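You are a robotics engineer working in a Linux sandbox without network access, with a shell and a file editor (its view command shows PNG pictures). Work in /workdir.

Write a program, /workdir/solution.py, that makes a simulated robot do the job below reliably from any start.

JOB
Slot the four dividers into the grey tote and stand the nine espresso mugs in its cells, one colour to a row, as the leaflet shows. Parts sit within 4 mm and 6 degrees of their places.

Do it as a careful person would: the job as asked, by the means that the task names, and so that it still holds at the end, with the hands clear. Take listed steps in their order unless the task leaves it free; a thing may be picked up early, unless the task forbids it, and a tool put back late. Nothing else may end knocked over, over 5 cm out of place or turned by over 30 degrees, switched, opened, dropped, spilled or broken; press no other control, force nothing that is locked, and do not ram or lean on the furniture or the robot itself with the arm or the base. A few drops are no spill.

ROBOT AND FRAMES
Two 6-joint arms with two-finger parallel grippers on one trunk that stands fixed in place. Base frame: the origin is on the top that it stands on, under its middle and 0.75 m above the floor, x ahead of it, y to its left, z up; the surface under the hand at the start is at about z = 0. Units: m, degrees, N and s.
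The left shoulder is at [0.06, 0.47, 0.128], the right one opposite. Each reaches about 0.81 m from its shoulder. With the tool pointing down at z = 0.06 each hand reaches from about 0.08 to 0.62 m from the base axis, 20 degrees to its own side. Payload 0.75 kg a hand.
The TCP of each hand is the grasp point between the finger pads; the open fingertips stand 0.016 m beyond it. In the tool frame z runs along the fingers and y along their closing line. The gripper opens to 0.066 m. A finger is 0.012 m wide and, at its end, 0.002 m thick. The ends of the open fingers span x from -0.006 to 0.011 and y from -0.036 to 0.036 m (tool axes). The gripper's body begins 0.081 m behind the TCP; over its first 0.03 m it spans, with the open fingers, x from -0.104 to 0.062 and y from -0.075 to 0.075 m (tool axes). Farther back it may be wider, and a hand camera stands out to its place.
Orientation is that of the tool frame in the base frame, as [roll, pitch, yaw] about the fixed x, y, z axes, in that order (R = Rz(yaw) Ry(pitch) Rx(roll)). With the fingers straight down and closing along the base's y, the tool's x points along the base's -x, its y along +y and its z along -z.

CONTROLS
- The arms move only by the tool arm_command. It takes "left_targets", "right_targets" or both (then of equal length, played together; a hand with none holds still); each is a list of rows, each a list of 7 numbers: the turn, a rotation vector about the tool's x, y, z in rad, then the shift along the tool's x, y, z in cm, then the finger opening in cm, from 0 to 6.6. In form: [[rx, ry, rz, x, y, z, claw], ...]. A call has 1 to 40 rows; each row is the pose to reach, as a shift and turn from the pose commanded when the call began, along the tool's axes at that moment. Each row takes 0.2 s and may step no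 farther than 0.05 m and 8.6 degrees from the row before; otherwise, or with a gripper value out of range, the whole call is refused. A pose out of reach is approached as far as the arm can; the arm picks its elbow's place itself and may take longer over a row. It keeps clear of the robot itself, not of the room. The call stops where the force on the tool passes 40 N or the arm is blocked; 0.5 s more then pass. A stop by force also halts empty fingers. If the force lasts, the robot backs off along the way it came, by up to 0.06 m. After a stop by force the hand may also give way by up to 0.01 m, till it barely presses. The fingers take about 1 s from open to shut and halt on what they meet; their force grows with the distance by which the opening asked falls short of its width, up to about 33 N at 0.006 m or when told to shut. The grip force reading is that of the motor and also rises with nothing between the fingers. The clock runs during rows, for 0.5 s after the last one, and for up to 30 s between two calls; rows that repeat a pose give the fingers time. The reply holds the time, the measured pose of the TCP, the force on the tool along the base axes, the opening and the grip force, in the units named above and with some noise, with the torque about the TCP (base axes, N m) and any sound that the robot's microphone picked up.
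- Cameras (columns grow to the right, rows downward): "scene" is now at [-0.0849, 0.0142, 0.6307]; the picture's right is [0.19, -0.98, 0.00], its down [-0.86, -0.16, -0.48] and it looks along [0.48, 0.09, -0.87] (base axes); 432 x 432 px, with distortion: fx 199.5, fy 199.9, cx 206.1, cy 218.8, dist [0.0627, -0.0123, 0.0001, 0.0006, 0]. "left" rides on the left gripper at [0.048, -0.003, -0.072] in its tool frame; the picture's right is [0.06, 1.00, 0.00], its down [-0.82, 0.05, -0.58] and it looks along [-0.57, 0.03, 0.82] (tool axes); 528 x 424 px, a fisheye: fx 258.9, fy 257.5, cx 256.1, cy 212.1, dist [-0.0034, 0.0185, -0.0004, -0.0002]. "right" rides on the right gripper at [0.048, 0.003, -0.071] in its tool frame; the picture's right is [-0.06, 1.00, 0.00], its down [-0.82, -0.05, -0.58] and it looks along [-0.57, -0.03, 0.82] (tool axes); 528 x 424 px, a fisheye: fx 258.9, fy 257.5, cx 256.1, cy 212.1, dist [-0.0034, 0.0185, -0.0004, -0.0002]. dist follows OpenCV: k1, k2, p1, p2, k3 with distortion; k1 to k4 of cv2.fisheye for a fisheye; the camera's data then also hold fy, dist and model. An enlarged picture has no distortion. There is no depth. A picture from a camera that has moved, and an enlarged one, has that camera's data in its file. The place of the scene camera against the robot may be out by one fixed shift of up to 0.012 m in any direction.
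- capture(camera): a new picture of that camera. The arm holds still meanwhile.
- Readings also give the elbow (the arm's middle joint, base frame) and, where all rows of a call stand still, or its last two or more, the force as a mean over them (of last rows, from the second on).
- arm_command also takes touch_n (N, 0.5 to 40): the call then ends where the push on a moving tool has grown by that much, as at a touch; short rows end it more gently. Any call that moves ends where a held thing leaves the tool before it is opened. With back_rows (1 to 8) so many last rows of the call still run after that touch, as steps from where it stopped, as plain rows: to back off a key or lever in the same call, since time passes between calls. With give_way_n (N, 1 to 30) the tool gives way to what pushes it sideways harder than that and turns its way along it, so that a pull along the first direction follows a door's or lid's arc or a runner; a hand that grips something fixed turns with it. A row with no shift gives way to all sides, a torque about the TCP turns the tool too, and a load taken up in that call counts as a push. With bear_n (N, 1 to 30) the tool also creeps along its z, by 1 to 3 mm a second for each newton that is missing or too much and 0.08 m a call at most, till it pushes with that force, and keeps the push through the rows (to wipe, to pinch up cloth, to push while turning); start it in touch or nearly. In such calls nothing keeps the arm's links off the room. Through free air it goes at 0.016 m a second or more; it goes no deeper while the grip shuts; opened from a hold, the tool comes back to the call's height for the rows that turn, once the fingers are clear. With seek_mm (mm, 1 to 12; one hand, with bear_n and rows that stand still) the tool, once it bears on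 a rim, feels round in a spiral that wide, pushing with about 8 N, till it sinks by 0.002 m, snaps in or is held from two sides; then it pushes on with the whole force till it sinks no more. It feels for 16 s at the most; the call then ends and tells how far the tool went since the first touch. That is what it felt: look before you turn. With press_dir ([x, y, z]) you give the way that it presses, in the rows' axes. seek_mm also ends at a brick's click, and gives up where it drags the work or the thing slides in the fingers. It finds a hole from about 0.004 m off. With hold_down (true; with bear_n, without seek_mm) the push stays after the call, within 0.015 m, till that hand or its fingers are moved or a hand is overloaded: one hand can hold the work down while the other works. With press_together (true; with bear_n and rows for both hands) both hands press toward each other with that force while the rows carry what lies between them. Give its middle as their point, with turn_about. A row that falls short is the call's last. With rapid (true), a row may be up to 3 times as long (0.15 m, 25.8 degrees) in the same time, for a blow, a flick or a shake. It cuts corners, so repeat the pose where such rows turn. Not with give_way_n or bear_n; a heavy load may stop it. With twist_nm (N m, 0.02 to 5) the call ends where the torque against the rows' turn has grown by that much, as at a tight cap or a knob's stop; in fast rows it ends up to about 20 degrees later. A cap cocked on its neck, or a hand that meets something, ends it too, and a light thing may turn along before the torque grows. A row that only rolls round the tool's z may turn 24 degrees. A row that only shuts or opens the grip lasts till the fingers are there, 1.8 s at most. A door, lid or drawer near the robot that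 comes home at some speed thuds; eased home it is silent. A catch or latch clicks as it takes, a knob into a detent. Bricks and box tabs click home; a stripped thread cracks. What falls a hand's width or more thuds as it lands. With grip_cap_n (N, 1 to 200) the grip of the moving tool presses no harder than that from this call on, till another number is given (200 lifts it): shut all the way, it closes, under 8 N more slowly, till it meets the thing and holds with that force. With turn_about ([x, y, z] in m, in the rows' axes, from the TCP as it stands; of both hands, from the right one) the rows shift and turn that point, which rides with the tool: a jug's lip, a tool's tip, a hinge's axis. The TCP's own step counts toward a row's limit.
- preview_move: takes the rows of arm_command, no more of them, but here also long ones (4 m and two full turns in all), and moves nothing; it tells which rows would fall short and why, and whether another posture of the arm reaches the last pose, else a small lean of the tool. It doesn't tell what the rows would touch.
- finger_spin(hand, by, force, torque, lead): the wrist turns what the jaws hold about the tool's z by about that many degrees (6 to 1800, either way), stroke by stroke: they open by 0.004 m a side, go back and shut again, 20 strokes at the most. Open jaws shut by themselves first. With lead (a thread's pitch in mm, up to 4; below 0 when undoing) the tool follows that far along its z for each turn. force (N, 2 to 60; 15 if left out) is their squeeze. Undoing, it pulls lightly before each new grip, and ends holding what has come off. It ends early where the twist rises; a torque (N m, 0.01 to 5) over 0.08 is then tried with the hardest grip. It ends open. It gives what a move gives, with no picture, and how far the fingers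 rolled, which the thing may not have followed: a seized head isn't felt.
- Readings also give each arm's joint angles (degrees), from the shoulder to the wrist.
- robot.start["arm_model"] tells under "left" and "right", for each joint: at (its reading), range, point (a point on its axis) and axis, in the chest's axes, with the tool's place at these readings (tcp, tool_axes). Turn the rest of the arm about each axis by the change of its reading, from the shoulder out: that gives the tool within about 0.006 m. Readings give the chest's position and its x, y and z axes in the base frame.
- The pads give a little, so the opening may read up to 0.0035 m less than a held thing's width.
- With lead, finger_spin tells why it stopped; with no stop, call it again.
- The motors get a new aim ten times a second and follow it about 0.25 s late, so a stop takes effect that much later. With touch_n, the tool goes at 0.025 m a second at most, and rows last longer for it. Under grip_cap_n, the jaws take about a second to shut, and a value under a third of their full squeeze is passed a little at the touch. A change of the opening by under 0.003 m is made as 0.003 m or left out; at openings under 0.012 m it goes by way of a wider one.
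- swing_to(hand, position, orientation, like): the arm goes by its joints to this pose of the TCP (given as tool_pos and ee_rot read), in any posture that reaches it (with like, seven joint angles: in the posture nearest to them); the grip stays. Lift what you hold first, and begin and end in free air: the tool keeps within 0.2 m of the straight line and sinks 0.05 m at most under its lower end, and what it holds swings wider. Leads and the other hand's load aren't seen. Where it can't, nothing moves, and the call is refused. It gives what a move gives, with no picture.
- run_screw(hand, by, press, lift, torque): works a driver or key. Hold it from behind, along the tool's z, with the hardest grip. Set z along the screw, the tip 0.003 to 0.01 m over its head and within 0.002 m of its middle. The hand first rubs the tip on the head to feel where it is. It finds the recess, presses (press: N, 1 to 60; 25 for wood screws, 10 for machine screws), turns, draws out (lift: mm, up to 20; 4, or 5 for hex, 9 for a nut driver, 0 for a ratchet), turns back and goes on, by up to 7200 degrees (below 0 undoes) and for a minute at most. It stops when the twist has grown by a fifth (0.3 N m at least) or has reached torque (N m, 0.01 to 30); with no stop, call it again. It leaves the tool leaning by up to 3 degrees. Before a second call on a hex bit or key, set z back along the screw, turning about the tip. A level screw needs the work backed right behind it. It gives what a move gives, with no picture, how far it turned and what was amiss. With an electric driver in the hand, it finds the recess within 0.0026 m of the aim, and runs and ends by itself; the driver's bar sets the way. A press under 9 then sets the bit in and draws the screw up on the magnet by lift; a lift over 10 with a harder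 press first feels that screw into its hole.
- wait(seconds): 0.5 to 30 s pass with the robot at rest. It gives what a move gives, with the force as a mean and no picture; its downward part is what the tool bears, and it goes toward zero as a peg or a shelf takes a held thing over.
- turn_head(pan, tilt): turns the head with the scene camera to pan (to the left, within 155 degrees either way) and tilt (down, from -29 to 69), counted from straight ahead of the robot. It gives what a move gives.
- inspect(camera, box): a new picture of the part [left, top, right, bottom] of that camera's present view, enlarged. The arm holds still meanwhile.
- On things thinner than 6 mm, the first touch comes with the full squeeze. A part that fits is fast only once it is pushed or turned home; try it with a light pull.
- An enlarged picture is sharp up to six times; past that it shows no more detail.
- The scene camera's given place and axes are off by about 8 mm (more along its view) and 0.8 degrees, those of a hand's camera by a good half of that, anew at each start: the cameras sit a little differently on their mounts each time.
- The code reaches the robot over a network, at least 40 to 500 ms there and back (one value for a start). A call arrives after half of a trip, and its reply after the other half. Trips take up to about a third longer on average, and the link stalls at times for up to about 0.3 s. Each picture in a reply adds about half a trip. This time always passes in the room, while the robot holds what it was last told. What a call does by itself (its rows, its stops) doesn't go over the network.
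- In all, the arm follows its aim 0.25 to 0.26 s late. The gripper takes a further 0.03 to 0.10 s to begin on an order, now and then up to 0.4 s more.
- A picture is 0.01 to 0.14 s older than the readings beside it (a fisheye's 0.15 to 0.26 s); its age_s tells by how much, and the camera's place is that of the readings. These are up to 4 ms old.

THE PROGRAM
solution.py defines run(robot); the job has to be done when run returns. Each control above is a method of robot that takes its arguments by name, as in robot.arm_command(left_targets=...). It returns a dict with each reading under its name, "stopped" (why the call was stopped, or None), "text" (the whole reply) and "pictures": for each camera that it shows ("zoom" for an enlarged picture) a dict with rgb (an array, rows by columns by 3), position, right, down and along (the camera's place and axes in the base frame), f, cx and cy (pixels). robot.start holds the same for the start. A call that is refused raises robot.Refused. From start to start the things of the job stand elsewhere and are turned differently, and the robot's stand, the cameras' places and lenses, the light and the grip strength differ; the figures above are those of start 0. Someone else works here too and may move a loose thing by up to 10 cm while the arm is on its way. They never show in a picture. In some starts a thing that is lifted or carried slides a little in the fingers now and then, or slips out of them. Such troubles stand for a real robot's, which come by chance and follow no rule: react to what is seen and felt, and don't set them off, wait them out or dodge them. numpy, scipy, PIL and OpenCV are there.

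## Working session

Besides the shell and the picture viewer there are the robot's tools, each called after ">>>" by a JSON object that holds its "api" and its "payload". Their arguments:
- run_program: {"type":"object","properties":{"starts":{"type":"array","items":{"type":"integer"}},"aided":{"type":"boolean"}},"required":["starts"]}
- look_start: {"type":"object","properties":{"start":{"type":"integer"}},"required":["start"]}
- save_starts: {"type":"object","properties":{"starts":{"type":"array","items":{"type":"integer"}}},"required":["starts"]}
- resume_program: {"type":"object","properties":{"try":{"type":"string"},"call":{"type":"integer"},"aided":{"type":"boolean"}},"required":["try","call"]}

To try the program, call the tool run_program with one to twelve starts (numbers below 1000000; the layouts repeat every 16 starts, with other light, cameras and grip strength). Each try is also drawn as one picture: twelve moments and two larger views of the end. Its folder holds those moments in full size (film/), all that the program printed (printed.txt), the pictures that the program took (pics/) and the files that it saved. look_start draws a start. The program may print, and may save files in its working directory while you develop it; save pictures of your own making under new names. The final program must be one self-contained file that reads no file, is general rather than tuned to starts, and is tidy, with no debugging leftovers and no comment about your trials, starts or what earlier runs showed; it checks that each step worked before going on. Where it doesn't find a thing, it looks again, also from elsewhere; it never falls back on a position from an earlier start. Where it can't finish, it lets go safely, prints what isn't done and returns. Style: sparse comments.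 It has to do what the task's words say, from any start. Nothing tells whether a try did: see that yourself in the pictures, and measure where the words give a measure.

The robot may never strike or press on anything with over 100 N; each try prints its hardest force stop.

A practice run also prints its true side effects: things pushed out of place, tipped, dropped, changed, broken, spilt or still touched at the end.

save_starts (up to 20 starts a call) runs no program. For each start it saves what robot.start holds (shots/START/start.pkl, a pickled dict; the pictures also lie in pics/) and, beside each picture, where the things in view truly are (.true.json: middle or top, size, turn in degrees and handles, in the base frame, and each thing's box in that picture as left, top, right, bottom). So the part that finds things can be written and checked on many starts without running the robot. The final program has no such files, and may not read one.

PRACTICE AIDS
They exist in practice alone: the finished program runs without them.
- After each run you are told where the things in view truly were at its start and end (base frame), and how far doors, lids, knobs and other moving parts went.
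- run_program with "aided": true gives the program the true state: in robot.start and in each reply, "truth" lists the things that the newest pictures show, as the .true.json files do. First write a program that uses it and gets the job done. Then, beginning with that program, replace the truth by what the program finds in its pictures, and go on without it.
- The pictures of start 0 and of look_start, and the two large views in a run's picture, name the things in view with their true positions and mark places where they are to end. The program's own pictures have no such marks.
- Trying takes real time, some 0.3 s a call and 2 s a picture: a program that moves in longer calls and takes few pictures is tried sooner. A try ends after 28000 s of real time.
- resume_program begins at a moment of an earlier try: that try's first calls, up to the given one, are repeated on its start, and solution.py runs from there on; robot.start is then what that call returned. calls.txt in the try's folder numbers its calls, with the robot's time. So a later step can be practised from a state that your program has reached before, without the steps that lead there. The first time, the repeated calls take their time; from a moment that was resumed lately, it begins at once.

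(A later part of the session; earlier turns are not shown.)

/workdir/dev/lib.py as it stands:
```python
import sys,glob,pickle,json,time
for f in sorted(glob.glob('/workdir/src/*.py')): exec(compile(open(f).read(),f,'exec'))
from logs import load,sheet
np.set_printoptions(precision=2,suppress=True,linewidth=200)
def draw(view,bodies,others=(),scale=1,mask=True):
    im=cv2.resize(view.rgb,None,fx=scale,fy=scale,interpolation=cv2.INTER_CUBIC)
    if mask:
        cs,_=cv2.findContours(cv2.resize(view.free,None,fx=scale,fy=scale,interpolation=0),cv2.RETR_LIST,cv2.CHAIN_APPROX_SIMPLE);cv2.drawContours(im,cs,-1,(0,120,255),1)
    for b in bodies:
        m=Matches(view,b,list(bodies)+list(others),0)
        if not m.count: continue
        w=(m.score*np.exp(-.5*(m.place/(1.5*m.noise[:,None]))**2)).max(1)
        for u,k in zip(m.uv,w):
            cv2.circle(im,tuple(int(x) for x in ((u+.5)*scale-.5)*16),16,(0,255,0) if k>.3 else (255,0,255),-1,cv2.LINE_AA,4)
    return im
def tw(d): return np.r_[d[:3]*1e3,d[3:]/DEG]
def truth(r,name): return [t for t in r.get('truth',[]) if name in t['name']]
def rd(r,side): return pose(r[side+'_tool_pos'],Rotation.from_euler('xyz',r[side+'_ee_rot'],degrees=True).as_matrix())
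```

```bash
cd /workdir && ls runs | tail -15 && cd dev && python3 judge.py $(cd ../runs; ls -d 030*) 2>&1 | tail -40; cd ..; for d in runs/030*; do echo -n "$d "; grep -E "VERIFY|check_all" $d/out.txt | awk '/check_all/{printf "|";next} {printf "%s", ($3=="True")?substr($2,1,1):toupper(substr($2,1,1))}'; echo; done
```

```text
019_start71
019_start72
019_start73
030_start1008
030_start1034
030_start1078
030_start1089
030_start1099
030_start1103
030_start1115
030_start1131
030_start1133
030_start1157
030_start70
030_start72
030_start1008 13 parts in 13 places, worst 1.7 mm 0.5 deg
030_start1034 13 parts in 13 places, worst 2.3 mm 1.0 deg
030_start1078 13 parts in 13 places, worst 2.7 mm 1.5 deg
030_start1089 13 parts in 13 places, worst 1.5 mm 0.5 deg
030_start1099 13 parts in 13 places, worst 1.7 mm 0.5 deg
    blue 0.411 -0.027 3.3 mm 0.5 deg
    yellow 0.33 -0.099 3.0 mm 0.5 deg
030_start1103 13 parts in 13 places, worst 3.3 mm 0.5 deg
030_start1115 13 parts in 13 places, worst 1.9 mm 0.5 deg
030_start1131 13 parts in 13 places, worst 1.9 mm 0.5 deg
    yellow 0.364 0.036 3.3 mm 0.5 deg
030_start1133 13 parts in 13 places, worst 3.3 mm 0.5 deg
030_start1157 13 parts in 13 places, worst 1.2 mm 0.5 deg
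030_start70 13 parts in 13 places, worst 2.7 mm 1.0 deg
030_start72 13 parts in 13 places, worst 1.9 mm 0.5 deg
runs/030_start1008 llssbbbyyyrrr|bbbyyyrrr
runs/030_start1034 llssbbbyyyrrr|bbbyyyrrr
runs/030_start1078 llssbbbyyyrrr|bbbyyyrrr
runs/030_start1089 llssbbbyyyrrr|bbbyyyrrr
runs/030_start1099 llssbbbyyyrrr|bbbyyyrrr
runs/030_start1103 llssbbbyyyrrRr|bbbyyyrrr
runs/030_start1115 llssbbbyyyrrr|bbbyyyrrr
runs/030_start1131 llssbbbyyyrrr|bbbyyyrrr
runs/030_start1133 llssbbbyyyrrr|bbbyyyrrr
runs/030_start1157 llssbbbyyyrrr|bbbyyyrrr
runs/030_start70 llssbbbyyyrrr|bbbyyyrrr
runs/030_start72 llssbbbyyyrrr|bbbyyyrrr
```

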